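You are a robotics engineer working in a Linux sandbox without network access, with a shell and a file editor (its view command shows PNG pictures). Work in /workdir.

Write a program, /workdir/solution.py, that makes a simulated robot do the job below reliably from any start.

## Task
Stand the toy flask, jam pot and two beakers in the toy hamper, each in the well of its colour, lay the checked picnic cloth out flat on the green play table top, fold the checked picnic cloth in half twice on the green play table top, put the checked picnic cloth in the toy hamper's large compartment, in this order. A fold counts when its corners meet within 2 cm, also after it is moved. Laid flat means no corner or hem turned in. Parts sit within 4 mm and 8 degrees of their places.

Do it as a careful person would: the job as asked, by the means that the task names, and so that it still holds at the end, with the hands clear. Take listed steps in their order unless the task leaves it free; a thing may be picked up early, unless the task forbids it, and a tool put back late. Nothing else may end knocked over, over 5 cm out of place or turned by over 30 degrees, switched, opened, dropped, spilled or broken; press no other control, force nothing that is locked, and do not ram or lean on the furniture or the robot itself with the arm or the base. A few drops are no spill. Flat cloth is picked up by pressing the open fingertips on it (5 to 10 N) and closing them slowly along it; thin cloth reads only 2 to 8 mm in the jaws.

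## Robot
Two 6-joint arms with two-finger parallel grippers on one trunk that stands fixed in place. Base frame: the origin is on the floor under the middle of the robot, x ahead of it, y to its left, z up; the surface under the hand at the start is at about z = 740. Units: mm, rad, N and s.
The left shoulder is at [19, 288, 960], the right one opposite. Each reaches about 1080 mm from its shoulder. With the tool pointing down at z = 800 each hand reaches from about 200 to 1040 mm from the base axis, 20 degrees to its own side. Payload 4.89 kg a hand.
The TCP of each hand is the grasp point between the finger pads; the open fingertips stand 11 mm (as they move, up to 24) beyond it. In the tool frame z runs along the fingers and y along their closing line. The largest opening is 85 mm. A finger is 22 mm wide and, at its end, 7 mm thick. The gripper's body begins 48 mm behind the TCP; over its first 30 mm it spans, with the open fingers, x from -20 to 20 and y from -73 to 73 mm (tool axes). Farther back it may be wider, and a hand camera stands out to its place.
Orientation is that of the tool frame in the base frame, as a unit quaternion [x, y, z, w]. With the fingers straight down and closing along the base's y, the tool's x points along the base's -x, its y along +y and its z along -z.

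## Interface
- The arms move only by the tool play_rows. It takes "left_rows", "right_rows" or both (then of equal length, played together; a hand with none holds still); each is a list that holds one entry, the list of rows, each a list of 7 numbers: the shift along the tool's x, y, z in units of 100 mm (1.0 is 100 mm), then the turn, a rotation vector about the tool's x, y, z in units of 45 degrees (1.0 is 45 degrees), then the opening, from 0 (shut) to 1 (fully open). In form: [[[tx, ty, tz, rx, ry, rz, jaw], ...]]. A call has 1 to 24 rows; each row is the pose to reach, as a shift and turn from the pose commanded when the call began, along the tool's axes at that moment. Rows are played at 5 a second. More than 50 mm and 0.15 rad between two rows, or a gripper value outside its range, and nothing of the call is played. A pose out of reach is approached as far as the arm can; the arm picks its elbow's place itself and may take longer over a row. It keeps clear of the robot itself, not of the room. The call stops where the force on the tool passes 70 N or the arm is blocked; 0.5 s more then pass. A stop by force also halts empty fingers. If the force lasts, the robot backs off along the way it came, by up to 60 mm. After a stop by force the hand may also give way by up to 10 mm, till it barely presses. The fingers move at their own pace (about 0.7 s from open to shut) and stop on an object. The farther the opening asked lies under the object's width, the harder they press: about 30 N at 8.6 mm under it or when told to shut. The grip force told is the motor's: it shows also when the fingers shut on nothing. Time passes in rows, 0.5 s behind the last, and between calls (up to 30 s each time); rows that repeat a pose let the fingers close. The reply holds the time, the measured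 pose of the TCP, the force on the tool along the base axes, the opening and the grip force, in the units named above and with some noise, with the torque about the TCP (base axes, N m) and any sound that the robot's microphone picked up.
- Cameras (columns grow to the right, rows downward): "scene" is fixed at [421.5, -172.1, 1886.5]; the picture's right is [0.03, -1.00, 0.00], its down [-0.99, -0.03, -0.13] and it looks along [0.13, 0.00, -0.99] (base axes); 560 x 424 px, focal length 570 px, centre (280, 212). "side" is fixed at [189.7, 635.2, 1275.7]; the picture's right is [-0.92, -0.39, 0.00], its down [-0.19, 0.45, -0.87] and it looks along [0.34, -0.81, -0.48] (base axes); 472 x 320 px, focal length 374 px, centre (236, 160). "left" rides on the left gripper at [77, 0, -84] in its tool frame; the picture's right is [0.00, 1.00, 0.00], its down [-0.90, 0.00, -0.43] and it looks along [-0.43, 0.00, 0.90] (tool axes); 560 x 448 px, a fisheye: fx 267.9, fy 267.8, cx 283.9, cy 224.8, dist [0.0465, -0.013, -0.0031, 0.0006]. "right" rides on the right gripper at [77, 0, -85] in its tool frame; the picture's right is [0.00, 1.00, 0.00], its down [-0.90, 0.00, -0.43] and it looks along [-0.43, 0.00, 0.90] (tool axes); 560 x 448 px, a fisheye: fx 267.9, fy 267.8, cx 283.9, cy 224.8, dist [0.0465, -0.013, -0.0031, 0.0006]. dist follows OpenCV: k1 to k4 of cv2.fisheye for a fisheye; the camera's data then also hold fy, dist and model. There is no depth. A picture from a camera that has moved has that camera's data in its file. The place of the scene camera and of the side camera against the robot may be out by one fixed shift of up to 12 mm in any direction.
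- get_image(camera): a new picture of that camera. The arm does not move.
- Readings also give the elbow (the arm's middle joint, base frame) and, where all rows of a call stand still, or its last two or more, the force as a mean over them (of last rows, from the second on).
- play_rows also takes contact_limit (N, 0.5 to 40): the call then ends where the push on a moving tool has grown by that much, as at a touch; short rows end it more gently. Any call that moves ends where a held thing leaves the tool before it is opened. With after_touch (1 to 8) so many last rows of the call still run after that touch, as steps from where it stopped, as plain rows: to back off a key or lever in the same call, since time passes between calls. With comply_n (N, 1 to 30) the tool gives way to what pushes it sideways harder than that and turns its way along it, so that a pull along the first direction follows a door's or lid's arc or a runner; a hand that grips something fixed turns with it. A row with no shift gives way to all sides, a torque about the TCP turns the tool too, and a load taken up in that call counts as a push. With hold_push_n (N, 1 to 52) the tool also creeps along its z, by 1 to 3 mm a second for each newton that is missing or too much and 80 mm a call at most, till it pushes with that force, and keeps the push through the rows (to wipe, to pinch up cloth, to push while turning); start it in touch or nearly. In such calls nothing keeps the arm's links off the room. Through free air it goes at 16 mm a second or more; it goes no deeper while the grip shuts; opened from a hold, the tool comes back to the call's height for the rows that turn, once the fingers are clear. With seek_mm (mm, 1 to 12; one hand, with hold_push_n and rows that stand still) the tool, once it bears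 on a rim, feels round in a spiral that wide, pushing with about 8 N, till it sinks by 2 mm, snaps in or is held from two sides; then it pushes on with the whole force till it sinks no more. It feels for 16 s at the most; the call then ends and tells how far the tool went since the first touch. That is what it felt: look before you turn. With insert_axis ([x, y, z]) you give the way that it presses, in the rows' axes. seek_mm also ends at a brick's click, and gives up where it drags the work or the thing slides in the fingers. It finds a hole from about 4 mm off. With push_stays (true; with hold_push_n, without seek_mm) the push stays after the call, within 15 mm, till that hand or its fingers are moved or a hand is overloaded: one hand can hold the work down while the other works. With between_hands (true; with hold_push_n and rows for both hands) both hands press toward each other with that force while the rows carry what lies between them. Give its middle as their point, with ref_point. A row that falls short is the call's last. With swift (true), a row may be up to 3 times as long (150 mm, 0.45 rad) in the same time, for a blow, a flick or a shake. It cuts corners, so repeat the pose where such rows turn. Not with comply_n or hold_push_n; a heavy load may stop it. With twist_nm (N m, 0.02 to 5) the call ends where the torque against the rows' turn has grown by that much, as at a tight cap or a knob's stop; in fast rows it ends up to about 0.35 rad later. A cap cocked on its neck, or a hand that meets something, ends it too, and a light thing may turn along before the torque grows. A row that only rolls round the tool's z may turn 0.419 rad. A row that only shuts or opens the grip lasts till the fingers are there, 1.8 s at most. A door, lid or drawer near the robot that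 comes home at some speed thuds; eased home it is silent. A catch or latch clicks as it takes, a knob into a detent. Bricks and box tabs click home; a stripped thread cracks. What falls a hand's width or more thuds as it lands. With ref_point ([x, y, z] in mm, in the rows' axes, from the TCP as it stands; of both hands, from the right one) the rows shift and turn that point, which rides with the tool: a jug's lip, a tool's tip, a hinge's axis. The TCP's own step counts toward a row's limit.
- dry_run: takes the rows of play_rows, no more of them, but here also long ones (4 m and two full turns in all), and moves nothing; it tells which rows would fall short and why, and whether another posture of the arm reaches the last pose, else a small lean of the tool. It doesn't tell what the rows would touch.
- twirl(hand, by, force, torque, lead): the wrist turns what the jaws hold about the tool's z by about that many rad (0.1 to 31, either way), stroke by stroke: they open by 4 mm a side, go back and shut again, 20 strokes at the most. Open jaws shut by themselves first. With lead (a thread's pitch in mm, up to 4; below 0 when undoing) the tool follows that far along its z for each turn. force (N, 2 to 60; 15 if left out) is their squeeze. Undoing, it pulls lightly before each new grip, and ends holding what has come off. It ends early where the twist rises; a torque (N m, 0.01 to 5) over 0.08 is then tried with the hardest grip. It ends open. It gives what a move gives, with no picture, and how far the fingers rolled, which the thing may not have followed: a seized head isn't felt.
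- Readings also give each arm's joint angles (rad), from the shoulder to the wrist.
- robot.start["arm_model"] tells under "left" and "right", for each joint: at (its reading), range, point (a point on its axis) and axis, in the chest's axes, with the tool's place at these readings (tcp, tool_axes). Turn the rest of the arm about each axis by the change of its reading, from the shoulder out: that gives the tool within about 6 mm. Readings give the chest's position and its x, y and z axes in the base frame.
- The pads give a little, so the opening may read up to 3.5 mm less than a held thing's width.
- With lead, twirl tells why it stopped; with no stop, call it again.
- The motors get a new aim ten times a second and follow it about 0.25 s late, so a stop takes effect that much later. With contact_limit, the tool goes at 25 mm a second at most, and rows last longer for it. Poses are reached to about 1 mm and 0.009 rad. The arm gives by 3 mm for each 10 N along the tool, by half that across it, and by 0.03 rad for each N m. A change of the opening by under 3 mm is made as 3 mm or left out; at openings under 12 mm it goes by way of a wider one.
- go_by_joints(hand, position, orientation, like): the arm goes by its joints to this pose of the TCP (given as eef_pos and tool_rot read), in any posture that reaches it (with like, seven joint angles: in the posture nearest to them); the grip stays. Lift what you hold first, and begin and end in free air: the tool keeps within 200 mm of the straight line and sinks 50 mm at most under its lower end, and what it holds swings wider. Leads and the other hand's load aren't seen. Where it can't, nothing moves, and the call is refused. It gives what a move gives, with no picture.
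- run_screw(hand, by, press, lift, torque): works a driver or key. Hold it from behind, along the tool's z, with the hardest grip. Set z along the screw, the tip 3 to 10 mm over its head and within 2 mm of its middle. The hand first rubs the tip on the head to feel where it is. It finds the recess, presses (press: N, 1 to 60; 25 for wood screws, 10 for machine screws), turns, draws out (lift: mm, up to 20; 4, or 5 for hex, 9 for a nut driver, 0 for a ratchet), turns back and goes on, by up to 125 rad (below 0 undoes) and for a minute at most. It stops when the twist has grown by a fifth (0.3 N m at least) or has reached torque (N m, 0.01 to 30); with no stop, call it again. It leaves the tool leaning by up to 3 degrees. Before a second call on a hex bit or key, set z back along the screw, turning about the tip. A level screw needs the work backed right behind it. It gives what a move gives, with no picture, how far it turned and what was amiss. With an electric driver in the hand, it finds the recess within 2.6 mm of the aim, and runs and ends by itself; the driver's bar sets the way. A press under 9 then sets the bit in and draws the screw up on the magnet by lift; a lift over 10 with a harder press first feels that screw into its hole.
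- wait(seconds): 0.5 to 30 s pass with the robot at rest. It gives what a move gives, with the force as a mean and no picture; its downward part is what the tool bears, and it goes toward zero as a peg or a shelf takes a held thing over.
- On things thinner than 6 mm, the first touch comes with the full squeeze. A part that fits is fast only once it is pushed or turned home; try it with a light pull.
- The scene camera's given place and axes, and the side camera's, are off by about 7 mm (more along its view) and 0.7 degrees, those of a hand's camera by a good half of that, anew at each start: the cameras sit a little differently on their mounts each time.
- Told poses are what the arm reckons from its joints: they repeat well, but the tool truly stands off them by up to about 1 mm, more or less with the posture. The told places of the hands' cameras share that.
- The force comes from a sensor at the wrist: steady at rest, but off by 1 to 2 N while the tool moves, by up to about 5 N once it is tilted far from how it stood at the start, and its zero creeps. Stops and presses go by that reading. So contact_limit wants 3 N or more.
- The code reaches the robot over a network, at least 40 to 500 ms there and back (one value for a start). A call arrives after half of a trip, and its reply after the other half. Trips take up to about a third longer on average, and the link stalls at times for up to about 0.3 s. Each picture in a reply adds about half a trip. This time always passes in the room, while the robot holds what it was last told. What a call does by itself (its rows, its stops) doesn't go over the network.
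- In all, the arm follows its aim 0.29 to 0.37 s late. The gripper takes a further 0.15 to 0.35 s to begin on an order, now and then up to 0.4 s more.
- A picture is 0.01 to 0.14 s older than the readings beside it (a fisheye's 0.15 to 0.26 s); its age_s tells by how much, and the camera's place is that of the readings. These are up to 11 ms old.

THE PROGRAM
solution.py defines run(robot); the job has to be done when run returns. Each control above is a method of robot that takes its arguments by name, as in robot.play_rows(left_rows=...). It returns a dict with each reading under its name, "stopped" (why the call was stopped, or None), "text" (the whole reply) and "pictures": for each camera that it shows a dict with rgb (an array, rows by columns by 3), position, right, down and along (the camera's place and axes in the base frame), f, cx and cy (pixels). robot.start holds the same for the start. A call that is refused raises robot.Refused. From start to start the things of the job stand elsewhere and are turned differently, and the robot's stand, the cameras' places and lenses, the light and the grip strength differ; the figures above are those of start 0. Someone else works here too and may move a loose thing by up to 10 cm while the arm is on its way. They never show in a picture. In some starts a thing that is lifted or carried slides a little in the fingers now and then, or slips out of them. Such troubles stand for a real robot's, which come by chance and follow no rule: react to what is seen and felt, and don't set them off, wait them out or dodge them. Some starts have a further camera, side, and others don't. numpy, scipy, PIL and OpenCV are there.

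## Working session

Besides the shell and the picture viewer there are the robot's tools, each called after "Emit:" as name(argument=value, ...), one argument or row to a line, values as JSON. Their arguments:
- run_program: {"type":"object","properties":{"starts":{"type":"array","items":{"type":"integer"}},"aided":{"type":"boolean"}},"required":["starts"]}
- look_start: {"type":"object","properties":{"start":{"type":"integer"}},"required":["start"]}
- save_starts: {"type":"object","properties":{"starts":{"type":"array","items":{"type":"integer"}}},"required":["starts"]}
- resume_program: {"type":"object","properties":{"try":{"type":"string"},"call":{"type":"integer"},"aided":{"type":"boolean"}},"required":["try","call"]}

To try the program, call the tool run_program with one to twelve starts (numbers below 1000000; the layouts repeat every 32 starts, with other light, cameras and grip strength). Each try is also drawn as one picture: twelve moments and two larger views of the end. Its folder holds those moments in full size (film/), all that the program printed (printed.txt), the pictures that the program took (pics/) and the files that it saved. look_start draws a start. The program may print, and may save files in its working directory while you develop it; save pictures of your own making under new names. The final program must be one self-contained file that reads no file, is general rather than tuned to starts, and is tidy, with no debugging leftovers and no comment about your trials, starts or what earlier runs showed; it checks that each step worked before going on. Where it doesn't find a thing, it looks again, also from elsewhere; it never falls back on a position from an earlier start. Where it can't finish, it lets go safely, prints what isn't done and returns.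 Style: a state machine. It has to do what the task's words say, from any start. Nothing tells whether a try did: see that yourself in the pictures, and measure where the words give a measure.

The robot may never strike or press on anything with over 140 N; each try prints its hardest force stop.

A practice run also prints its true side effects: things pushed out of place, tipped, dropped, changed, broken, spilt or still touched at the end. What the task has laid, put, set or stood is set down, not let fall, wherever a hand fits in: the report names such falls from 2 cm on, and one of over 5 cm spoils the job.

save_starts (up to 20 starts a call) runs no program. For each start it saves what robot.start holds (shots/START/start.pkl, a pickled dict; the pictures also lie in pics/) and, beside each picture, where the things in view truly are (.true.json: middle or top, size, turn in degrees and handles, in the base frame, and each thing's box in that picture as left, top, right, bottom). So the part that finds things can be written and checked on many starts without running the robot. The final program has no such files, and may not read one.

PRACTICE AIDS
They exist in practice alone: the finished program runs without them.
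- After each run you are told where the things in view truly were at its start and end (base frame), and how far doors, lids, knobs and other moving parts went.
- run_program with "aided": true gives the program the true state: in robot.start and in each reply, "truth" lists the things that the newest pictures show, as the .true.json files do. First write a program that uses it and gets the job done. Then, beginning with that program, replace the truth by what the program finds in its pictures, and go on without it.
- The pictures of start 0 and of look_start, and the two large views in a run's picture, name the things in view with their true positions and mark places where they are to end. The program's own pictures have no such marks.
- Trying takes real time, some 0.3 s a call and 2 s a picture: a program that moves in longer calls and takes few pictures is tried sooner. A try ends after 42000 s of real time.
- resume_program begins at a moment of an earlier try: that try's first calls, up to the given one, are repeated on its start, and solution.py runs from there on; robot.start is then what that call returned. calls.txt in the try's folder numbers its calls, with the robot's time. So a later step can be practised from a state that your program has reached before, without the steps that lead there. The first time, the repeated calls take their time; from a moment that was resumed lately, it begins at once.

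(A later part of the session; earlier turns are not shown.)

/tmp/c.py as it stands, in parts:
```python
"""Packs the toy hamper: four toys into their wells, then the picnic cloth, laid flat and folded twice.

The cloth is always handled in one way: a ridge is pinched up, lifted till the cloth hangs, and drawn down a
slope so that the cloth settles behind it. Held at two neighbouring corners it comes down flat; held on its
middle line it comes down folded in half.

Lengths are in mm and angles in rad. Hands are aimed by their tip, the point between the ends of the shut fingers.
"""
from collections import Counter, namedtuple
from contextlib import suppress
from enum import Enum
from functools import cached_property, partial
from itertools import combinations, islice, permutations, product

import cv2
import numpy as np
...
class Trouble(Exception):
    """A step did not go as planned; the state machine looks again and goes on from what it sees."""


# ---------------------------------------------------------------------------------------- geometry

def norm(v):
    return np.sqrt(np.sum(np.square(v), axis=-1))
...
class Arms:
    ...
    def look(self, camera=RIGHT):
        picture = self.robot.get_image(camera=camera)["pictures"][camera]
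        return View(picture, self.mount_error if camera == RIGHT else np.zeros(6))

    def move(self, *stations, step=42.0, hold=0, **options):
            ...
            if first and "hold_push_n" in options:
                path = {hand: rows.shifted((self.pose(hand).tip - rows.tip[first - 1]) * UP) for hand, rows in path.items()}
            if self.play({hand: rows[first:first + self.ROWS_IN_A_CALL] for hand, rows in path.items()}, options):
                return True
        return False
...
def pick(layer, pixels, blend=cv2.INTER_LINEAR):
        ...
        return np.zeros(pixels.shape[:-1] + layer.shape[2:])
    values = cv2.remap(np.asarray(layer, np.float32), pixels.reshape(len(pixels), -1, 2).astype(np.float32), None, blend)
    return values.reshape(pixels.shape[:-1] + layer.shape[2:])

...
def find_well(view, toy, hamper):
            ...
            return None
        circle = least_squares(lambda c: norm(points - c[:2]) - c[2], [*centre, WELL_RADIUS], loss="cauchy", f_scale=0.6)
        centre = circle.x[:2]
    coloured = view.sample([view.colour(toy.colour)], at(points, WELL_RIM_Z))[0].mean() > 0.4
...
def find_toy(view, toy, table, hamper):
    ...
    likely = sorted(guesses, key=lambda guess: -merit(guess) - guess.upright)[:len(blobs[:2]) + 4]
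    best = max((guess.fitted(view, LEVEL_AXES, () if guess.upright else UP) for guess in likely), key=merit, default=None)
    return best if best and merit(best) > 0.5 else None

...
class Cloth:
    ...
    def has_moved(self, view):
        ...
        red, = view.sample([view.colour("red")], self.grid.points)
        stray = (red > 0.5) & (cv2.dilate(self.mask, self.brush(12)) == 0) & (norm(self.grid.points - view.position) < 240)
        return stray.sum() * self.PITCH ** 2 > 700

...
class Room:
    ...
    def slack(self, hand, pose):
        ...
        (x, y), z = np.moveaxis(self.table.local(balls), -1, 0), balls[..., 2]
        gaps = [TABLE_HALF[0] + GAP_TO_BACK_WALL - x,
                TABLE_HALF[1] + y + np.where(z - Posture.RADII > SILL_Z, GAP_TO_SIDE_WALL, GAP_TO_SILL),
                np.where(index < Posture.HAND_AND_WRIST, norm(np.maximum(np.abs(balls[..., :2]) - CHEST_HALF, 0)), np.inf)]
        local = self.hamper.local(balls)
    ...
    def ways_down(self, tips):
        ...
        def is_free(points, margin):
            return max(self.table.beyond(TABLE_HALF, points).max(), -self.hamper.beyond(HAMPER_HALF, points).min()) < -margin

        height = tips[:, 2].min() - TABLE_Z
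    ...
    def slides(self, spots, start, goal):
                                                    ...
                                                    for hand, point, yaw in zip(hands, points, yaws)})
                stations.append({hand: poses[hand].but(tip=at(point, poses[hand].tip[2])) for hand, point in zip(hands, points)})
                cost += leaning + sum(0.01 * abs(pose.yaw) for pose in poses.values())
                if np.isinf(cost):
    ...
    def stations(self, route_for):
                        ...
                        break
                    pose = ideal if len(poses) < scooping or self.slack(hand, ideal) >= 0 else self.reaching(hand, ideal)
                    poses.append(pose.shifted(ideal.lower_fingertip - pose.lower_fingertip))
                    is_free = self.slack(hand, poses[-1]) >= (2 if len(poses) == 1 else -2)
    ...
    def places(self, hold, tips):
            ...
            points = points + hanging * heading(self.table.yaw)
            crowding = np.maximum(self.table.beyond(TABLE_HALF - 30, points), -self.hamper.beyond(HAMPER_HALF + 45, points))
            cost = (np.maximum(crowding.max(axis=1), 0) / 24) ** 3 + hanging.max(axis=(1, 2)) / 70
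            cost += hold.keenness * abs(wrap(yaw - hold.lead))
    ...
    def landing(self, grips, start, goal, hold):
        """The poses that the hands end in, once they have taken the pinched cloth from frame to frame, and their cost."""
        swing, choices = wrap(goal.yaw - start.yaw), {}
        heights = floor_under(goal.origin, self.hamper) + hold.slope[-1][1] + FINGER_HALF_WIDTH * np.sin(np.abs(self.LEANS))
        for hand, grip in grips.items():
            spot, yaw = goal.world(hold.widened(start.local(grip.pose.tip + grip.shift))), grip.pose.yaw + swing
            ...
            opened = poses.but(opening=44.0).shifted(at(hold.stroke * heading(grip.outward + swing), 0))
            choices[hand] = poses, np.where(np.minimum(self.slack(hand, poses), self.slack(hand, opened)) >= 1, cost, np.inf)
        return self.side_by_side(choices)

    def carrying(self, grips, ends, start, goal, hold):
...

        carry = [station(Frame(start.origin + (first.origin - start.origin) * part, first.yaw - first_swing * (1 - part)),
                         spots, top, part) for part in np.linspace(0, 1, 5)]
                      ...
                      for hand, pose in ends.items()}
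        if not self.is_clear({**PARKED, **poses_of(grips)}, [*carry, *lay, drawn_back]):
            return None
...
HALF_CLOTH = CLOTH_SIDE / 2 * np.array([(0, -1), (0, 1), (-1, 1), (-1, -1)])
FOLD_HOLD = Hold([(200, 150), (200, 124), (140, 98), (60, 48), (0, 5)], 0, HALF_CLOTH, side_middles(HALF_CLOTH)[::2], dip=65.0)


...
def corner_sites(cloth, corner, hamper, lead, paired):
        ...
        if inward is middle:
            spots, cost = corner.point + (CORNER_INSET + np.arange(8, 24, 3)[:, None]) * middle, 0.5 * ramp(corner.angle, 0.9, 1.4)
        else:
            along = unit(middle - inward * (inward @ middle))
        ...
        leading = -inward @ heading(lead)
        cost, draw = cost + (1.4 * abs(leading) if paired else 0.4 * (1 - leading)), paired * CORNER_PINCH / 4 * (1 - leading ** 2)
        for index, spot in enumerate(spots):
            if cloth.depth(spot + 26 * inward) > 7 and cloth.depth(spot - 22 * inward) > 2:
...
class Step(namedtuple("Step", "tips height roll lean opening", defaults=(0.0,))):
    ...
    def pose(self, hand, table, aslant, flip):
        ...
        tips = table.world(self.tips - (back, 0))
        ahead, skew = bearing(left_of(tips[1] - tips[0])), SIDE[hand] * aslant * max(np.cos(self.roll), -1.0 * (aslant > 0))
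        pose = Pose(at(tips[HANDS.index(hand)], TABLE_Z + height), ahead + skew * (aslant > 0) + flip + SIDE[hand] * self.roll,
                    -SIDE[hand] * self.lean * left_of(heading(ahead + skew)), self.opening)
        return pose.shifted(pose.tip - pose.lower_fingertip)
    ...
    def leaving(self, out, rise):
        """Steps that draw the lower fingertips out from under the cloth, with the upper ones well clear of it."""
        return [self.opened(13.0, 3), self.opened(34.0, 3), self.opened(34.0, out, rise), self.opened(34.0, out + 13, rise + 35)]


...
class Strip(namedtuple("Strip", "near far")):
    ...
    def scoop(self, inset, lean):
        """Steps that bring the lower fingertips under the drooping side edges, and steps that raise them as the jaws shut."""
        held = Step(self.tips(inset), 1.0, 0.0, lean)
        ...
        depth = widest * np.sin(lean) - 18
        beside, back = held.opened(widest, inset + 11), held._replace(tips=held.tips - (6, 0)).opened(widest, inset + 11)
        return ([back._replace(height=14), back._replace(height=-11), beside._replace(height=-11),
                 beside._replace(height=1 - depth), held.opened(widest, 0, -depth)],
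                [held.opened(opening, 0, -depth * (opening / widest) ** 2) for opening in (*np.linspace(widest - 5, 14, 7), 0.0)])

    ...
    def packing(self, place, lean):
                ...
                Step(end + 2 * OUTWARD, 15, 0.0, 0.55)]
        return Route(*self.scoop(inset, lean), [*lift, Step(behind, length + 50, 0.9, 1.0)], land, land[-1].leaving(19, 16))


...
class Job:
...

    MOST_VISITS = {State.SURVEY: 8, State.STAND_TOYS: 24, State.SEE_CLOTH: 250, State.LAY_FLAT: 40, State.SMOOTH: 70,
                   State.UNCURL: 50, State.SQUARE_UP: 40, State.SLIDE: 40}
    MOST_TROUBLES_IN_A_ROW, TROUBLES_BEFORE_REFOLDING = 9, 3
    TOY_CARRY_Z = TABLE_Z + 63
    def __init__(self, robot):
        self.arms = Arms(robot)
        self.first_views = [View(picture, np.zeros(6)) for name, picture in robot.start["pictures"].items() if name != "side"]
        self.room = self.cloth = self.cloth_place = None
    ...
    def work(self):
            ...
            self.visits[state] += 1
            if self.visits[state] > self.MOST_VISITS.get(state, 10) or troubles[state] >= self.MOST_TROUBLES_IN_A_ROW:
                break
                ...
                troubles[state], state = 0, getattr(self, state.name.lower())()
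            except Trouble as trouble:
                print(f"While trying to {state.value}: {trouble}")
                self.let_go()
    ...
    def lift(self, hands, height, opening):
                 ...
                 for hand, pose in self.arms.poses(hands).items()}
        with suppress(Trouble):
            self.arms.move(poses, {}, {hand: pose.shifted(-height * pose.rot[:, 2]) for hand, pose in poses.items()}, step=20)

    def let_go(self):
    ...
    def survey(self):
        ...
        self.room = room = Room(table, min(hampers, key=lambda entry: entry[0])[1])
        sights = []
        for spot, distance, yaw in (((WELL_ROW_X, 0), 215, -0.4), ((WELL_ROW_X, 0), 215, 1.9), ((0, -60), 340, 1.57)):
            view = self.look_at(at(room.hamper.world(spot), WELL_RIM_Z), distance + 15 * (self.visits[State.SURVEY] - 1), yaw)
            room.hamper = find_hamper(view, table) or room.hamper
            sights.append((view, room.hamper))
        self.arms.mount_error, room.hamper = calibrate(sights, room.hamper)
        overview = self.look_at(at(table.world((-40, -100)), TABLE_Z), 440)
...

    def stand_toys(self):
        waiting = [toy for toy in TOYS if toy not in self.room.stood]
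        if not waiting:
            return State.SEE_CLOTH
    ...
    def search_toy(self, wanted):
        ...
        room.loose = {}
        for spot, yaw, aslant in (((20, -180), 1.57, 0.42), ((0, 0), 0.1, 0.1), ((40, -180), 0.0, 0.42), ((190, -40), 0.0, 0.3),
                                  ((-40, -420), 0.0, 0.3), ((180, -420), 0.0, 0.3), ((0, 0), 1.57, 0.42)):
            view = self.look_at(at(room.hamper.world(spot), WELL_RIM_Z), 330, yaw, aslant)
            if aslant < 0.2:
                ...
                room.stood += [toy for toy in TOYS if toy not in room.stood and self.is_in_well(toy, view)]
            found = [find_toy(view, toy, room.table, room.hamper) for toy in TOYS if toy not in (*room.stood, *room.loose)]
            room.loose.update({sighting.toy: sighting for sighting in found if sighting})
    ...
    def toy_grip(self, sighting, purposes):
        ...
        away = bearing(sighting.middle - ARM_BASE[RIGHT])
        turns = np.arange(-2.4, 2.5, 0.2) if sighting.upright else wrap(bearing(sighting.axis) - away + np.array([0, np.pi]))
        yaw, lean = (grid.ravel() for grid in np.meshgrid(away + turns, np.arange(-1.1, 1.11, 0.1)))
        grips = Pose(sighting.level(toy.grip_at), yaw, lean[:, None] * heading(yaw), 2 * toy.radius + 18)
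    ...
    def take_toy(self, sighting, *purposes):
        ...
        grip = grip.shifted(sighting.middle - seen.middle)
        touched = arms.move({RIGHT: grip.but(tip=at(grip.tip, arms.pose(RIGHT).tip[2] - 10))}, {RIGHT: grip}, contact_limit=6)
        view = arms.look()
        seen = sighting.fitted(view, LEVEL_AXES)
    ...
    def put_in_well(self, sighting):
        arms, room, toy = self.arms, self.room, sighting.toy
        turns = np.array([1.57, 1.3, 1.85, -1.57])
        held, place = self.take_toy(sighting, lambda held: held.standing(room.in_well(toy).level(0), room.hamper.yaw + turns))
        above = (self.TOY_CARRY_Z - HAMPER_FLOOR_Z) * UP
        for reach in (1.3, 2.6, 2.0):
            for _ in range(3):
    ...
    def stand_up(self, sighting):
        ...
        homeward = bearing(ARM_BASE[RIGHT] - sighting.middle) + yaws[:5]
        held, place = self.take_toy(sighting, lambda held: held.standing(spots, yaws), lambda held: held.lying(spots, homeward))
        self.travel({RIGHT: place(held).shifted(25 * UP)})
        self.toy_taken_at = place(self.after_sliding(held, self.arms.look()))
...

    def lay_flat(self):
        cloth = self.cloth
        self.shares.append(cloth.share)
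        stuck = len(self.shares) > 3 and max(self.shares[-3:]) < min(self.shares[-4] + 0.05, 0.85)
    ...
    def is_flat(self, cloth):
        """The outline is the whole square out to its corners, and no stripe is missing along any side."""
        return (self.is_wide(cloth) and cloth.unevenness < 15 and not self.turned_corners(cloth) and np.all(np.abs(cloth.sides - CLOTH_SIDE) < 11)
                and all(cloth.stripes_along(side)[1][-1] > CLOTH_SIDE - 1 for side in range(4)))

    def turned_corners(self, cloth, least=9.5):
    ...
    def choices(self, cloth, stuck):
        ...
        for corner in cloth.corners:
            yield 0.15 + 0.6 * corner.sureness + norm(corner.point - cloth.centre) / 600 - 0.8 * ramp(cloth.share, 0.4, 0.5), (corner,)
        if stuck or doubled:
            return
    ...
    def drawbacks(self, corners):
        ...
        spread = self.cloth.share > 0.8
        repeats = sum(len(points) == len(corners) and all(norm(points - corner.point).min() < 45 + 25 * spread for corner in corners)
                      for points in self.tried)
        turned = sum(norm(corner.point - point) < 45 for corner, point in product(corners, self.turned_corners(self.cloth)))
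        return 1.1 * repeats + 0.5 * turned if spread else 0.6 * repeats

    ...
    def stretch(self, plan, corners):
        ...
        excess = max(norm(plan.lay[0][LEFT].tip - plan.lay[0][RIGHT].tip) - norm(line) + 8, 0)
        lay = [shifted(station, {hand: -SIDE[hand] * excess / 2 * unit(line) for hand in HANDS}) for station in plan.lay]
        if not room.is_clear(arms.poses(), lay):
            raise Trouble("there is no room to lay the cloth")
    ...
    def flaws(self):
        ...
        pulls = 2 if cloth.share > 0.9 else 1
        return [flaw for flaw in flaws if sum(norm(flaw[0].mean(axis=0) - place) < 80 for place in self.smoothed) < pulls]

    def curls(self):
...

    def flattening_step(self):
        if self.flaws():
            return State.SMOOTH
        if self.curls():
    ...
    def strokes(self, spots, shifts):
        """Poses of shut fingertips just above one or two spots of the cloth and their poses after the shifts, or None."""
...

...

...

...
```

```bash
cd /workdir/dev; sh b.sh; (time python3 sim.py 0 > /tmp/a0.txt 2>&1) 2>&1 | grep real & python3 sim.py 24 > /tmp/a24.txt 2>&1; wait; tail -n 3 /tmp/a0.txt /tmp/a24.txt | cut -c1-300; mkdir -p ../dev_047; cp p?_*.py ../dev_047/
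cat > ed16.py <<'E'
from ed import *
P1,P2,P3,P4,P5,P6='p1_base.py p2_vision.py p3_toys.py p4_cloth.py p5_plan.py p6_job.py'.split()
cut(P1,'"""Packs the toy hamper','from collections','''"""Packs the toy hamper: four toys into their wells, then the picnic cloth, laid flat and folded twice.

A state machine (Job) does the work. Each state acts once, and a new look with the right hand's camera decides
which state comes next, so a step that has not worked is done again.

1. The wells give the hamper's place and the camera's mounting error. Each toy is felt into its well.
2. The cloth is hung by one or two corners and drawn down onto the table, at last over the table's edge, which
   combs out its hems. Fingertips then pull out ridges, turn out curled corners and draw it square.
3. Lifted by a ridge along its middle line, it comes down folded in half.
4. It is slid to the table's edge, taken there by its faces and turned over on itself.
5. Taken by its last fold in the same way, it is laid in the large compartment.

Lengths are in mm and angles in rad. Hands are aimed by their tip, the point between the ends of the shut fingers.
"""
''')
sub(P1,'combinations, islice','islice')
sub(P1,'''looks again and goes on from what it sees."""
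''','''looks again and goes on from what it sees."""


# An outline that makes no sense can also end in an error of the numerical libraries.
SETBACKS = (Trouble, ArithmeticError, IndexError, ValueError, cv2.error)
''')
sub(P1,'''                path = {hand: rows.shifted((self.pose(hand).tip - rows.tip[first - 1]) * UP) for hand, rows in path.items()}
''','''                path = {hand: rows.shifted((self.pose(hand).tip - rows.tip[first - 1]) * UP)
                        for hand, rows in path.items()}
''')
sub(P2,'''    values = cv2.remap(np.asarray(layer, np.float32), pixels.reshape(len(pixels), -1, 2).astype(np.float32), None, blend)
    return values.reshape''','''    grid = pixels.reshape(len(pixels), -1, 2).astype(np.float32)
    return cv2.remap(np.asarray(layer, np.float32), grid, None, blend).reshape''')
sub(P3,'''[*centre, WELL_RADIUS], loss="cauchy", f_scale=0.6)''','''[*centre, WELL_RADIUS],
                               loss="cauchy", f_scale=0.6)''')
sub(P3,'''    best = max((guess.fitted(view, LEVEL_AXES, () if guess.upright else UP) for guess in likely), key=merit, default=None)
''','''    fits = [guess.fitted(view, LEVEL_AXES, () if guess.upright else UP) for guess in likely]
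    best = max(fits, key=merit, default=None)
''')
sub(P4,'''        stray = (red > 0.5) & (cv2.dilate(self.mask, self.brush(12)) == 0) & (norm(self.grid.points - view.position) < 240)
''','''        near = norm(self.grid.points - view.position) < 240
        stray = near & (red > 0.5) & (cv2.dilate(self.mask, self.brush(12)) == 0)
''')
sub(P5,'''        gaps = [TABLE_HALF[0] + GAP''','''        from_chest = norm(np.maximum(np.abs(balls[..., :2]) - CHEST_HALF, 0))
        gaps = [TABLE_HALF[0] + GAP''')
sub(P5,'''HAND_AND_WRIST, norm(np.maximum(np.abs(balls[..., :2]) - CHEST_HALF, 0)), np.inf)]''','''HAND_AND_WRIST, from_chest, np.inf)]''')
sub(P5,'''            return max(self.table.beyond(TABLE_HALF, points).max(), -self.hamper.beyond(HAMPER_HALF, points).min()) < -margin
''','''            return (self.table.beyond(TABLE_HALF, points).max() < -margin
                    and self.hamper.beyond(HAMPER_HALF, points).min() > margin)
''')
sub(P5,'''poses[hand].tip[2])) for hand, point in zip(hands, points)})''','''poses[hand].tip[2]))
                                 for hand, point in zip(hands, points)})''')
sub(P5,'''                    pose = ideal if len(poses) < scooping or self.slack(hand, ideal) >= 0 else self.reaching(hand, ideal)
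''','''                    stays = len(poses) < scooping or self.slack(hand, ideal) >= 0
                    pose = ideal if stays else self.reaching(hand, ideal)
''')
sub(P5,'''TABLE_HALF - 30, points), -self.hamper''','''TABLE_HALF - 30, points),
                                  -self.hamper''')
sub(P5,'''"""The poses that the hands end in, once they have taken the pinched cloth from frame to frame, and their cost."""''','''"""The poses that the hands end in, once they have taken the cloth from frame to frame, and their cost."""''')
sub(P5,'''        heights = floor_under(goal.origin, self.hamper) + hold.slope[-1][1] + FINGER_HALF_WIDTH * np.sin(np.abs(self.LEANS))
''','''        lowest = floor_under(goal.origin, self.hamper) + hold.slope[-1][1]
        heights = lowest + FINGER_HALF_WIDTH * np.sin(np.abs(self.LEANS))
''')
sub(P5,'''            choices[hand] = poses, np.where(np.minimum(self.slack(hand, poses), self.slack(hand, opened)) >= 1, cost, np.inf)
''','''            slack = np.minimum(self.slack(hand, poses), self.slack(hand, opened))
            choices[hand] = poses, np.where(slack >= 1, cost, np.inf)
''')
cut(P5,'        carry = [station(Frame(start.origin + (first','        if not self.is_clear({**PARKED, **poses_of(grips)}','''        shift = first.origin - start.origin
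        carry = [station(Frame(start.origin + shift * part, first.yaw - first_swing * (1 - part)), spots, top, part)
                 for part in np.linspace(0, 1, 5)]
        lay = [station(frame, wide, height) for frame, height in track[:-1]] + [ends]
        strokes = {hand: at(hold.stroke * heading(grip.outward + swing), 0) for hand, grip in grips.items()}
        drawn_back = {hand: pose.but(opening=44.0).shifted(strokes[hand] - 40 * pose.rot[:, 2])
                      for hand, pose in ends.items()}
''')
sub(P5,'''(0, 5)], 0, HALF_CLOTH, side_middles''','''(0, 5)], 0, HALF_CLOTH,
                 side_middles''')
sub(P5,'''            spots, cost = corner.point + (CORNER_INSET + np.arange(8, 24, 3)[:, None]) * middle, 0.5 * ramp(corner.angle, 0.9, 1.4)
''','''            spots = corner.point + (CORNER_INSET + np.arange(8, 24, 3)[:, None]) * middle
            cost = 0.5 * ramp(corner.angle, 0.9, 1.4)
''')
sub(P5,'''        cost, draw = cost + (1.4 * abs(leading) if paired else 0.4 * (1 - leading)), paired * CORNER_PINCH / 4 * (1 - leading ** 2)
''','''        cost += 1.4 * abs(leading) if paired else 0.4 * (1 - leading)
        draw = paired * CORNER_PINCH / 4 * (1 - leading ** 2)
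''')
cut(P5,'        ahead, skew = bearing(left_of(tips[1]','                    -SIDE[hand] * self.lean','''        ahead = bearing(left_of(tips[1] - tips[0]))
        skew = SIDE[hand] * aslant * max(np.cos(self.roll), -1.0 * (aslant > 0))
        yaw = ahead + skew * (aslant > 0) + flip + SIDE[hand] * self.roll
        pose = Pose(at(tips[HANDS.index(hand)], TABLE_Z + height), yaw,
''')
sub(P5,'''self.opened(34.0, out, rise), self.opened(34.0, out + 13''','''self.opened(34.0, out, rise),
                self.opened(34.0, out + 13''')
sub(P5,'''"""Steps that bring the lower fingertips under the drooping side edges, and steps that raise them as the jaws shut."""''','''"""Steps that bring the lower fingertips under the side edges, and steps that raise them as the jaws shut."""''')
sub(P5,'''        beside, back = held.opened(widest, inset + 11), held._replace(tips=held.tips - (6, 0)).opened(widest, inset + 11)
''','''        beside = held.opened(widest, inset + 11)
        back, openings = beside._replace(tips=beside.tips - (6, 0)), (*np.linspace(widest - 5, 14, 7), 0.0)
''')
sub(P5,'''for opening in (*np.linspace(widest - 5, 14, 7), 0.0)])''','''for opening in openings])''')
sub(P5,'''        return Route(*self.scoop(inset, lean), [*lift, Step(behind, length + 50, 0.9, 1.0)], land, land[-1].leaving(19, 16))
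''','''        lift.append(Step(behind, length + 50, 0.9, 1.0))
        return Route(*self.scoop(inset, lean), lift, land, land[-1].leaving(19, 16))
''')
sub(P6,'''np.zeros(6)) for name, picture in robot.start["pictures"].items() if name != "side"]''','''np.zeros(6))
                            for name, picture in robot.start["pictures"].items() if name != "side"]''')
sub(P6,'''        with suppress(Trouble):
            self.arms.move(poses, {}, {hand: pose.shifted(-height * pose.rot[:, 2]) for hand, pose in poses.items()}, step=20)
''','''        drawn_back = {hand: pose.shifted(-height * pose.rot[:, 2]) for hand, pose in poses.items()}
        with suppress(Trouble):
            self.arms.move(poses, {}, drawn_back, step=20)
''')
sub(P6,'''        sights = []
''','''        sights, farther = [], 15 * (self.visits[State.SURVEY] - 1)
''')
sub(P6,'distance + 15 * (self.visits[State.SURVEY] - 1), yaw)','distance + farther, yaw)')
sub(P6,'''((40, -180), 0.0, 0.42), ((190, -40), 0.0, 0.3),
                                  ((-40, -420), 0.0, 0.3), ((180, -420), 0.0, 0.3), ((0, 0), 1.57, 0.42)):''','''((40, -180), 0.0, 0.42),
                                  ((190, -40), 0.0, 0.3), ((-40, -420), 0.0, 0.3), ((180, -420), 0.0, 0.3),
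                                  ((0, 0), 1.57, 0.42)):''')
sub(P6,'''room.hamper) for toy in TOYS if toy not in (*room.stood, *room.loose)]''','''room.hamper)
                     for toy in TOYS if toy not in (*room.stood, *room.loose)]''')
sub(P6,'''        turns = np.arange(-2.4, 2.5, 0.2) if sighting.upright else wrap(bearing(sighting.axis) - away + np.array([0, np.pi]))
''','''        lengthwise = wrap(bearing(sighting.axis) - away + np.array([0, np.pi]))
        turns = np.arange(-2.4, 2.5, 0.2) if sighting.upright else lengthwise
''')
sub(P6,'''        touched = arms.move({RIGHT: grip.but(tip=at(grip.tip, arms.pose(RIGHT).tip[2] - 10))}, {RIGHT: grip}, contact_limit=6)
''','''        above = grip.but(tip=at(grip.tip, arms.pose(RIGHT).tip[2] - 10))
        touched = arms.move({RIGHT: above}, {RIGHT: grip}, contact_limit=6)
''')
sub(P6,'''        turns = np.array([1.57, 1.3, 1.85, -1.57])
        held, place = self.take_toy(sighting, lambda held: held.standing(room.in_well(toy).level(0), room.hamper.yaw + turns))
''','''        turns = np.array([1.57, 1.3, 1.85, -1.57])
        held, place = self.take_toy(
            sighting, lambda held: held.standing(room.in_well(toy).level(0), room.hamper.yaw + turns))
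''')
sub(P6,'''held.standing(spots, yaws), lambda held: held.lying''','''held.standing(spots, yaws),
                                    lambda held: held.lying''')
sub(P6,''' and not self.turned_corners(cloth) and np.all(np.abs(cloth.sides - CLOTH_SIDE) < 11)
''',''' and not self.turned_corners(cloth)
                and np.all(np.abs(cloth.sides - CLOTH_SIDE) < 11)
''')
sub(P6,'''            yield 0.15 + 0.6 * corner.sureness + norm(corner.point - cloth.centre) / 600 - 0.8 * ramp(cloth.share, 0.4, 0.5), (corner,)
''','''            promise = 0.15 + 0.6 * corner.sureness + norm(corner.point - cloth.centre) / 600
            yield promise - 0.8 * ramp(cloth.share, 0.4, 0.5), (corner,)
''')
cut(P6,'        repeats = sum(len(points) == len(corners)','        return 1.1 * repeats','''        repeats = sum(all(norm(points - corner.point).min() < 45 + 25 * spread for corner in corners)
                      for points in self.tried if len(points) == len(corners))
        turned = sum(norm(corner.point - point) < 45
                     for corner, point in product(corners, self.turned_corners(self.cloth)))
''')
sub(P6,'''        lay = [shifted(station, {hand: -SIDE[hand] * excess / 2 * unit(line) for hand in HANDS}) for station in plan.lay]
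''','''        inward = {hand: -SIDE[hand] * excess / 2 * unit(line) for hand in HANDS}
        lay = [shifted(station, inward) for station in plan.lay]
''')
sub(P6,'''        return [flaw for flaw in flaws if sum(norm(''','''        return [flaw for flaw in flaws
                if sum(norm(''')
cut(P6,'        """Poses of shut fingertips just above one','                return poses, ends','''        """Poses of shut fingertips just above one or two spots and their poses after the shifts, or None."""
        room, line = self.room, bearing(spots[1] - spots[0] if len(spots) == 2 else shifts[0])
        sites = [[Site(at(spot, TABLE_Z + 8), line + skew, 0.2 * abs(skew)) for skew in (0, -0.8, 0.8, 1.57)]
                 for spot in spots]
        ways = [grips for hands in permutations(HANDS, len(spots))
                for grips in room.grips(dict(zip(hands, sites)), 0.0)]
        for poses in map(poses_of, sorted(ways, key=lambda grips: sum(grip.cost for grip in grips.values()))):
            ends = {hand: room.reaching(hand, poses[hand].shifted(at(shift, 0))) for hand, shift in zip(poses, shifts)}
            both = {**PARKED, **poses}
            if room.is_clear(both, [ends]) and room.way(self.arms.poses(), both, TRAVEL_Z):
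''')
sub(P6,'''for order in permutations(sites) for way in self.room.grips(''','''for order in permutations(sites)
                    for way in self.room.grips(''')
sub(P6,'''cloth.sides.max() - 159, 12 *''','''cloth.sides.max() - 159,
                      12 *''')
sub(P6,'''"""The frame in the middle of the folded cloth, with x away from the end that is taken next, and its half size."""''','''"""The frame in the middle of the folded cloth, with x away from the end to be taken, and its half size."""''')
sub(P6,'''An overhanging end doesn't show well, so it goes by the earlier lengths."""''','''An overhanging end shows badly, so it goes by earlier lengths."""''')
sub(P6,'''"""Takes the overhanging end by its side edges, close to the table; on a miss the hands go back the way they came."""''','''"""Takes the overhanging end by its side edges; on a miss the hands go back the way they came."""''')
sub(P6,'''        above, close, pressing = ({LEFT: land[-1][LEFT].shifted(at(rotated((-14, -14), table.yaw), rise))} for rise in (35, 5, -13))
''','''        pin = land[-1][LEFT].shifted(at(rotated((-14, -14), table.yaw), 0))
        above, close, pressing = ({LEFT: pin.shifted(rise * UP)} for rise in (35, 5, -13))
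''')
# state machine: progress line, setbacks, caps
sub(P6,'''            if state is not State.SEE_CLOTH: print("==", state.name)  #DBG
''','''            if state is not State.SEE_CLOTH:
                print(f"{self.arms.readings['time_s']:5.0f} s  {state.value}")
''')
sub(P6,'''            except Trouble as trouble:
                print(f"While trying''','''            except SETBACKS as trouble:
                print(f"While trying''')
sub(P6,'''            except Trouble as trouble:
                print(f"While letting''','''            except SETBACKS as trouble:
                print(f"While letting''')
cut(P6,'    MOST_VISITS = {','    MOST_TROUBLES','''    MOST_VISITS = {State.SURVEY: 8, State.STAND_TOYS: 30, State.SEE_CLOTH: 320, State.LAY_FLAT: 48, State.SMOOTH: 110,
                   State.UNCURL: 70, State.SQUARE_UP: 40, State.FOLD_ONCE: 16, State.SLIDE: 60, State.FOLD_TWICE: 14,
                   State.PACK: 14, State.CHECK: 14}
''')
sub(P6,'self.MOST_VISITS.get(state, 10)','self.MOST_VISITS[state]')
sub(P6,'LAY_FLAT], 10, 26)','LAY_FLAT], 12, 32)')
sub(P6,'''    def stand_toys(self):
''','''    def stand_toys(self):
        """Finds the next toy, stands it up if it has fallen, or else puts it in its well."""
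''')
sub(P6,'''    def lay_flat(self):
''','''    def lay_flat(self):
        """Hangs the cloth by the corner or the pair of corners that promises the most, and lays it down again."""
''')
sub(P6,'''    def check(self):
''','''    def check(self):
        """Looks at the hamper: the toys have to stand, and the cloth has to lie in its compartment, still neat."""
''')
sub(P6,'''    def flattening_step(self):
''','''    def flattening_step(self):
        """The state that mends what is wrong with the unfolded cloth; once nothing is, the first fold."""
''')
E
python3 ed16.py && sh b.sh && sh clean.sh /tmp/c.py && awk 'length>120{print FNR": "$0}' /tmp/c.py; python3 unused.py /tmp/c.py | head -4
```

```text
real	0m48.682s
==> /tmp/a0.txt <==
0 [600  83] kite as flat half quarter packed 495s cpu47 [-1. 18.] costs 0.7@150 1.5@0 3.8@-90 0.3@0 []

==> /tmp/a24.txt <==
24 [ 500 -117] kite as flat half quarter packed 545s cpu51 [-5.  9.] costs 0.9@150 2.2@0 4.8@-90 0.7@0 ['-5. 53.] [ 318.  -328.5  740.8   -2.9    0.1   -0.6   62. ] [ 327.5 -455.4  748.4   -0.2    0.2    1.1   47.8]', '-5. 65.] [ 318.2 -283.   740.8    0.2    0.1   -0.6   62. ] [ 327.9 -409.9  749.5
once: ['check', 'fold_once', 'fold_twice', 'lay_flat', 'pack', 'see_cloth', 'square_up', 'stand_toys', 'survey', 'uncurl']
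attrs set()
defs never loaded ['__init__', '__init__', '__init__', '__init__', '__init__', '__init__', '__init__', '__init__', 'survey', 'stand_toys', 'see_cloth', 'lay_flat', 'smooth', 'square_up', 'uncurl', 'fold_once', 'slide', 'fold_twice', 'pack', 'check']
```

```bash
cd /workdir/dev; python3 sim.py 0 14 > /tmp/b0.txt 2>&1 & python3 sim.py 24 15 > /tmp/b24.txt 2>&1; wait; cat /tmp/b0.txt /tmp/b24.txt | cut -c1-200; grep -h "While " /tmp/s*/log.txt | tail -5
```

```text
0 [600  83] kite as flat half quarter packed 495s cpu48 [-1. 18.] costs 0.7@150 1.5@0 3.8@-90 0.3@0 []
14 [ 650 -167] kite as flat half quarter packed 520s cpu62 [-5. 15.] costs 1.2@119 4.1@0 9.0@-180 2.7@0 ['-3. 90.] [ 461.4 -346.9  746.4   -3.1    0.    -0.8   62. ] [ 475.5 -475.7  748.4   -0.2    0.
24 [ 500 -117] kite as flat half quarter packed 545s cpu50 [-5.  9.] costs 0.9@150 2.2@0 4.8@-90 0.7@0 ['-5. 53.] [ 318.  -328.5  740.8   -2.9    0.1   -0.6   62. ] [ 327.5 -455.4  748.4   -0.2    0.2
15 [850  33] kite as flat kite as flat flat half quarter packed 742s cpu114 [ 0. 13.] costs 1.0@105 4.7@-90 6.6@14 0.9@119 4.8@90 5.8@-105 6.7@0 1.4@0 []
[24 p3 76s] While letting go: there is no free way for the hands
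[24 p3 76s] While trying to find the table and the hamper: there is no free way for the hands
[24 p3 76s] While letting go: there is no free way for the hands
[24 p3 76s] While letting go: there is no free way for the hands
[7 p1 23s] While trying to find the table and the hamper: the cloth has slipped out of the jaws
```

```bash
cd /workdir/dev; for d in $(ls -dt /tmp/s[0-9]* | head -2); do grep -h "While " $d/log.txt | head -3; done; sh clean.sh; grep -c "DBG\|KEEP\|SNAP\|PICS" ../solution.py; grep -n "print(" ../solution.py; cp p?_*.py ../dev_047/; cp ../solution.py ../dev_047/solution.py
```

```text
0
1417:                print(f"{self.arms.readings['time_s']:5.0f} s  {state.value}")
1421:                print(f"While trying to {state.value}: {trouble}")
1462:                print(f"While letting go: {trouble}")
2280:        print("Not done: " + "; ".join(step.value for step in job.steps_left()) + ".")
```

Emit:
run_program(
  starts=[320,323,326,329,332,335,338,341,344,347,350,353],
)

```text
start 320: the program ran to its end; ended at 544 s after 226 calls; force stops 0; side effects: none; picture: runs/047_start320/film.png
truly, at the start (base frame, mm): toy flask middle [512.0, -102.0, 781.0], turned -81.0 degrees; toy beaker middle [659.0, -127.0, 765.0], turned -69.0 degrees; toy beaker middle [632.0, -62.0, 765.0], turned 62.0 degrees; toy jam pot middle [704.0, -64.0, 764.0], turned 19.0 degrees; checked picnic cloth middle [604.0, -351.0, 759.0], its own corners [[525.0, -363.0, 743.0], [530.0, -272.0, 741.0], [571.0, -286.0, 742.0], [663.0, -477.0, 743.0]], 23% lying open; green play table top top [675.0, -185.0, 740.0], turned 90.0 degrees; toy hamper's large compartment top [631.0, 83.0, 744.0], turned 90.0 degrees; toy hamper middle [600.0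, 83.0, 755.0], turned -90.0 degrees
truly, at the end (base frame, mm): toy flask middle [504.0, 155.0, 785.0], turned -83.0 degrees; toy beaker middle [503.0, 107.0, 769.0], turned -74.0 degrees; toy beaker middle [503.0, 59.0, 769.0], turned 62.0 degrees; toy jam pot middle [504.0, 12.0, 768.0], turned 0.0 degrees; checked picnic cloth middle [629.0, 91.0, 747.0], its own corners [[695.0, 164.0, 745.0], [694.0, 157.0, 748.0], [700.0, 157.0, 746.0], [696.0, 161.0, 746.0]], 26% lying open; green play table top top [675.0, -185.0, 740.0], turned 90.0 degrees; toy hamper's large compartment top [632.0, 83.0, 744.0], turned 90.0 degrees; small yellow t-shirt middle [527.0, 570.0, 762.0], its own corners (two of the hem, then the upper outer ends) [[476.0, 547.0, 743.0], [531.0, 576.0, 742.0], [559.0, 508.0, 741.0], [483.0, 685.0, 741.0]], the middle of its top edge [572.0, 605.0, 742.0], 22% lying open; toy hamper middle [600.0, 83.0, 755.0], turned -90.0 degrees
    0 s  find the table and the hamper
   18 s  stand the toys in their wells
   22 s  stand the toys in their wells
   39 s  stand the toys in their wells
   54 s  stand the toys in their wells
   70 s  stand the toys in their wells
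   84 s  stand the toys in their wells
   88 s  lay the cloth out flat
  130 s  lay the cloth out flat
  200 s  lay the cloth out flat
  262 s  lay the cloth out flat
  310 s  turn a corner of the cloth out
  324 s  draw the cloth square
  337 s  fold the cloth in half
  373 s  slide the folded cloth to the table's edge
  398 s  slide the folded cloth to the table's edge
  414 s  fold the cloth in half again
  469 s  slide the folded cloth to the table's edge
  483 s  slide the folded cloth to the table's edge
  494 s  put the cloth in the hamper
  534 s  make sure that the hamper is packed

start 323: the program ran to its end; ended at 546 s after 232 calls; force stops 0; side effects: none; picture: runs/047_start323/film.png
truly, at the start (base frame, mm): toy flask middle [626.0, -174.0, 781.0], turned 164.0 degrees; toy beaker middle [710.0, -153.0, 765.0], turned -79.0 degrees; toy beaker middle [575.0, -113.0, 765.0], turned -176.0 degrees; toy jam pot middle [821.0, -181.0, 764.0], turned 168.0 degrees; checked picnic cloth middle [565.0, -357.0, 761.0], its own corners [[498.0, -358.0, 741.0], [512.0, -273.0, 741.0], [529.0, -314.0, 751.0], [642.0, -467.0, 759.0]], 22% lying open; green play table top top [725.0, -235.0, 740.0], turned 90.0 degrees; toy hamper's large compartment top [681.0, 33.0, 744.0], turned 90.0 degrees; toy hamper middle [650.0, 33.0, 755.0], turned -90.0 degrees
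truly, at the end (base frame, mm): toy flask middle [553.0, 105.0, 785.0], turned 162.0 degrees; toy beaker middle [553.0, 56.0, 769.0], turned -81.0 degrees; toy beaker middle [553.0, 8.0, 769.0], turned -173.0 degrees; toy jam pot middle [553.0, -40.0, 768.0], turned 171.0 degrees; checked picnic cloth middle [679.0, 28.0, 746.0], its own corners [[747.0, -44.0, 747.0], [742.0, -39.0, 751.0], [752.0, -36.0, 751.0], [748.0, -41.0, 749.0]], 27% lying open; green play table top top [725.0, -235.0, 740.0], turned 90.0 degrees; toy hamper's large compartment top [682.0, 33.0, 744.0], turned 90.0 degrees; small yellow t-shirt middle [576.0, 520.0, 762.0], its own corners (two of the hem, then the upper outer ends) [[526.0, 497.0, 743.0], [581.0, 526.0, 742.0], [609.0, 458.0, 741.0], [533.0, 635.0, 741.0]], the middle of its top edge [622.0, 555.0, 742.0], 22% lying open
    0 s  find the table and the hamper
   16 s  stand the toys in their wells
   20 s  stand the toys in their wells
   38 s  stand the toys in their wells
   55 s  stand the toys in their wells
   71 s  stand the toys in their wells
   86 s  stand the toys in their wells
   90 s  lay the cloth out flat
  140 s  lay the cloth out flat
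  189 s  lay the cloth out flat
  242 s  smooth the cloth
  262 s  lay the cloth out flat
  306 s  smooth the cloth
  323 s  turn a corner of the cloth out
  336 s  fold the cloth in half
  373 s  slide the folded cloth to the table's edge
  398 s  slide the folded cloth to the table's edge
  415 s  fold the cloth in half again
  471 s  slide the folded cloth to the table's edge
  485 s  slide the folded cloth to the table's edge
  496 s  put the cloth in the hamper
  536 s  make sure that the hamper is packed

start 326: the program ran to its end; ended at 2999 s after 1053 calls; force stops 0; side effects: none; picture: runs/047_start326/film.png
truly, at the start (base frame, mm): toy flask middle [820.0, -155.0, 781.0], turned 129.0 degrees; toy beaker middle [710.0, -192.0, 765.0], turned 161.0 degrees; toy beaker middle [889.0, -161.0, 765.0], turned 38.0 degrees; toy jam pot middle [727.0, -131.0, 764.0], turned 174.0 degrees; checked picnic cloth middle [730.0, -411.0, 761.0], its own corners [[656.0, -384.0, 741.0], [704.0, -308.0, 741.0], [729.0, -362.0, 741.0], [784.0, -532.0, 741.0]], 23% lying open; green play table top top [825.0, -235.0, 740.0], turned 90.0 degrees; toy hamper's large compartment top [781.0, 33.0, 744.0], turned 90.0 degrees; toy hamper middle [750.0, 33.0, 755.0], turned -90.0 degrees
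truly, at the end (base frame, mm): toy flask middle [636.0, 110.0, 785.0], turned 117.0 degrees; toy beaker middle [640.0, 62.0, 769.0], turned 167.0 degrees; toy beaker middle [643.0, 14.0, 769.0], turned 44.0 degrees; toy jam pot middle [647.0, -35.0, 768.0], turned 176.0 degrees; checked picnic cloth middle [764.0, 43.0, 747.0], its own corners [[840.0, -22.0, 754.0], [838.0, -21.0, 747.0], [835.0, -21.0, 755.0], [841.0, -18.0, 754.0]], 26% lying open; green play table top top [825.0, -235.0, 740.0], turned 90.0 degrees; toy hamper's large compartment top [770.0, 48.0, 744.0], turned 94.0 degrees; small yellow t-shirt middle [676.0, 520.0, 762.0], its own corners (two of the hem, then the upper outer ends) [[626.0, 497.0, 743.0], [681.0, 526.0, 742.0], [709.0, 458.0, 741.0], [633.0, 635.0, 741.0]], the middle of its top edge [722.0, 555.0, 742.0], 22% lying open
able's edge
  620 s  slide the folded cloth to the table's edge
  637 s  fold the cloth in half again
  696 s  lay the cloth out flat
  743 s  lay the cloth out flat
  792 s  lay the cloth out flat
  855 s  lay the cloth out flat
  922 s  smooth the cloth
  937 s  smooth the cloth
  954 s  smooth the cloth
  972 s  smooth the cloth
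  987 s  fold the cloth in half
 1018 s  slide the folded cloth to the table's edge
 1052 s  slide the folded cloth to the table's edge
 1072 s  fold the cloth in half again
 1130 s  slide the folded cloth to the table's edge
 1144 s  slide the folded cloth to the table's edge
 1155 s  put the cloth in the hamper
 1196 s  make sure that the hamper is packed
 1206 s  lay the cloth out flat
While trying to lay the cloth out flat: the cloth has been moved
 1217 s  lay the cloth out flat
 1262 s  lay the cloth out flat
 1310 s  lay the cloth out flat
 1356 s  lay the cloth out flat
 1424 s  lay the cloth out flat
 1483 s  lay the cloth out flat
 1554 s  lay the cloth out flat
 1597 s  lay the cloth out flat
 1668 s  lay the cloth out flat
 1715 s  smooth the cloth
 1731 s  smooth the cloth
 1746 s  smooth the cloth
 1763 s  smooth the cloth
 1777 s  smooth the cloth
 1791 s  fold the cloth in half
 1828 s  slide the folded cloth to the table's edge
 1859 s  slide the folded cloth to the table's edge
 1876 s  fold the cloth in half again
 1932 s  lay the cloth out flat
 1981 s  lay the cloth out flat
 2025 s  lay the cloth out flat
 2068 s  lay the cloth out flat
 2120 s  lay the cloth out flat
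 2168 s  lay the cloth out flat
 2231 s  lay the cloth out flat
 2293 s  lay the cloth out flat
 2375 s  lay the cloth out flat
 2437 s  lay the cloth out flat
 2492 s  lay the cloth out flat
 2554 s  smooth the cloth
 2571 s  smooth the cloth
 2589 s  smooth the cloth
 2607 s  smooth the cloth
 2621 s  turn a corner of the cloth out
 2635 s  smooth the cloth
 2650 s  turn a corner of the cloth out
 2665 s  turn a corner of the cloth out
 2679 s  lay the cloth out flat
 2721 s  smooth the cloth
 2738 s  smooth the cloth
 2752 s  turn a corner of the cloth out
 2767 s  draw the cloth square
 2781 s  fold the cloth in half
 2817 s  slide the folded cloth to the table's edge
 2848 s  slide the folded cloth to the table's edge
 2865 s  fold the cloth in half again
 2922 s  slide the folded cloth to the table's edge
 2936 s  slide the folded cloth to the table's edge
 2947 s  put the cloth in the hamper
 2988 s  make sure that the hamper is packed

start 329: the program ran to its end; ended at 1725 s after 623 calls; force stops 0; side effects: none; picture: runs/047_start329/film.png
truly, at the start (base frame, mm): toy flask middle [670.0, -87.0, 781.0], turned -102.0 degrees; toy beaker middle [586.0, -127.0, 765.0], turned -43.0 degrees; toy beaker middle [732.0, -94.0, 765.0], turned -129.0 degrees; toy jam pot middle [867.0, -138.0, 764.0], turned 53.0 degrees; checked picnic cloth middle [725.0, -345.0, 762.0], its own corners [[642.0, -361.0, 741.0], [627.0, -273.0, 741.0], [698.0, -295.0, 741.0], [808.0, -405.0, 741.0]], 25% lying open; green play table top top [775.0, -185.0, 740.0], turned 90.0 degrees; toy hamper's large compartment top [731.0, 83.0, 744.0], turned 90.0 degrees; toy hamper middle [700.0, 83.0, 755.0], turned -90.0 degrees
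truly, at the end (base frame, mm): toy flask middle [602.0, 156.0, 785.0], turned -143.0 degrees; toy beaker middle [602.0, 108.0, 769.0], turned -39.0 degrees; toy beaker middle [603.0, 59.0, 769.0], turned -134.0 degrees; toy jam pot middle [602.0, 11.0, 768.0], turned 54.0 degrees; checked picnic cloth middle [725.0, 76.0, 748.0], its own corners [[792.0, 9.0, 758.0], [794.0, 8.0, 745.0], [796.0, 7.0, 747.0], [800.0, 15.0, 749.0]], 26% lying open; green play table top top [775.0, -185.0, 740.0], turned 90.0 degrees; toy hamper's large compartment top [731.0, 84.0, 744.0], turned 90.0 degrees; small yellow t-shirt middle [626.0, 570.0, 762.0], its own corners (two of the hem, then the upper outer ends) [[576.0, 547.0, 743.0], [631.0, 576.0, 742.0], [659.0, 508.0, 741.0], [583.0, 685.0, 741.0]], the middle of its top edge [672.0, 605.0, 742.0], 22% lying open
    0 s  find the table and the hamper
   18 s  stand the toys in their wells
   21 s  stand the toys in their wells
   38 s  stand the toys in their wells
   55 s  stand the toys in their wells
   70 s  stand the toys in their wells
   85 s  stand the toys in their wells
   88 s  lay the cloth out flat
  136 s  lay the cloth out flat
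  187 s  lay the cloth out flat
  262 s  lay the cloth out flat
  322 s  lay the cloth out flat
  364 s  lay the cloth out flat
  412 s  lay the cloth out flat
  459 s  lay the cloth out flat
  519 s  lay the cloth out flat
  570 s  lay the cloth out flat
  623 s  lay the cloth out flat
  684 s  lay the cloth out flat
  740 s  smooth the cloth
  756 s  smooth the cloth
  771 s  smooth the cloth
  787 s  smooth the cloth
  803 s  smooth the cloth
  817 s  turn a corner of the cloth out
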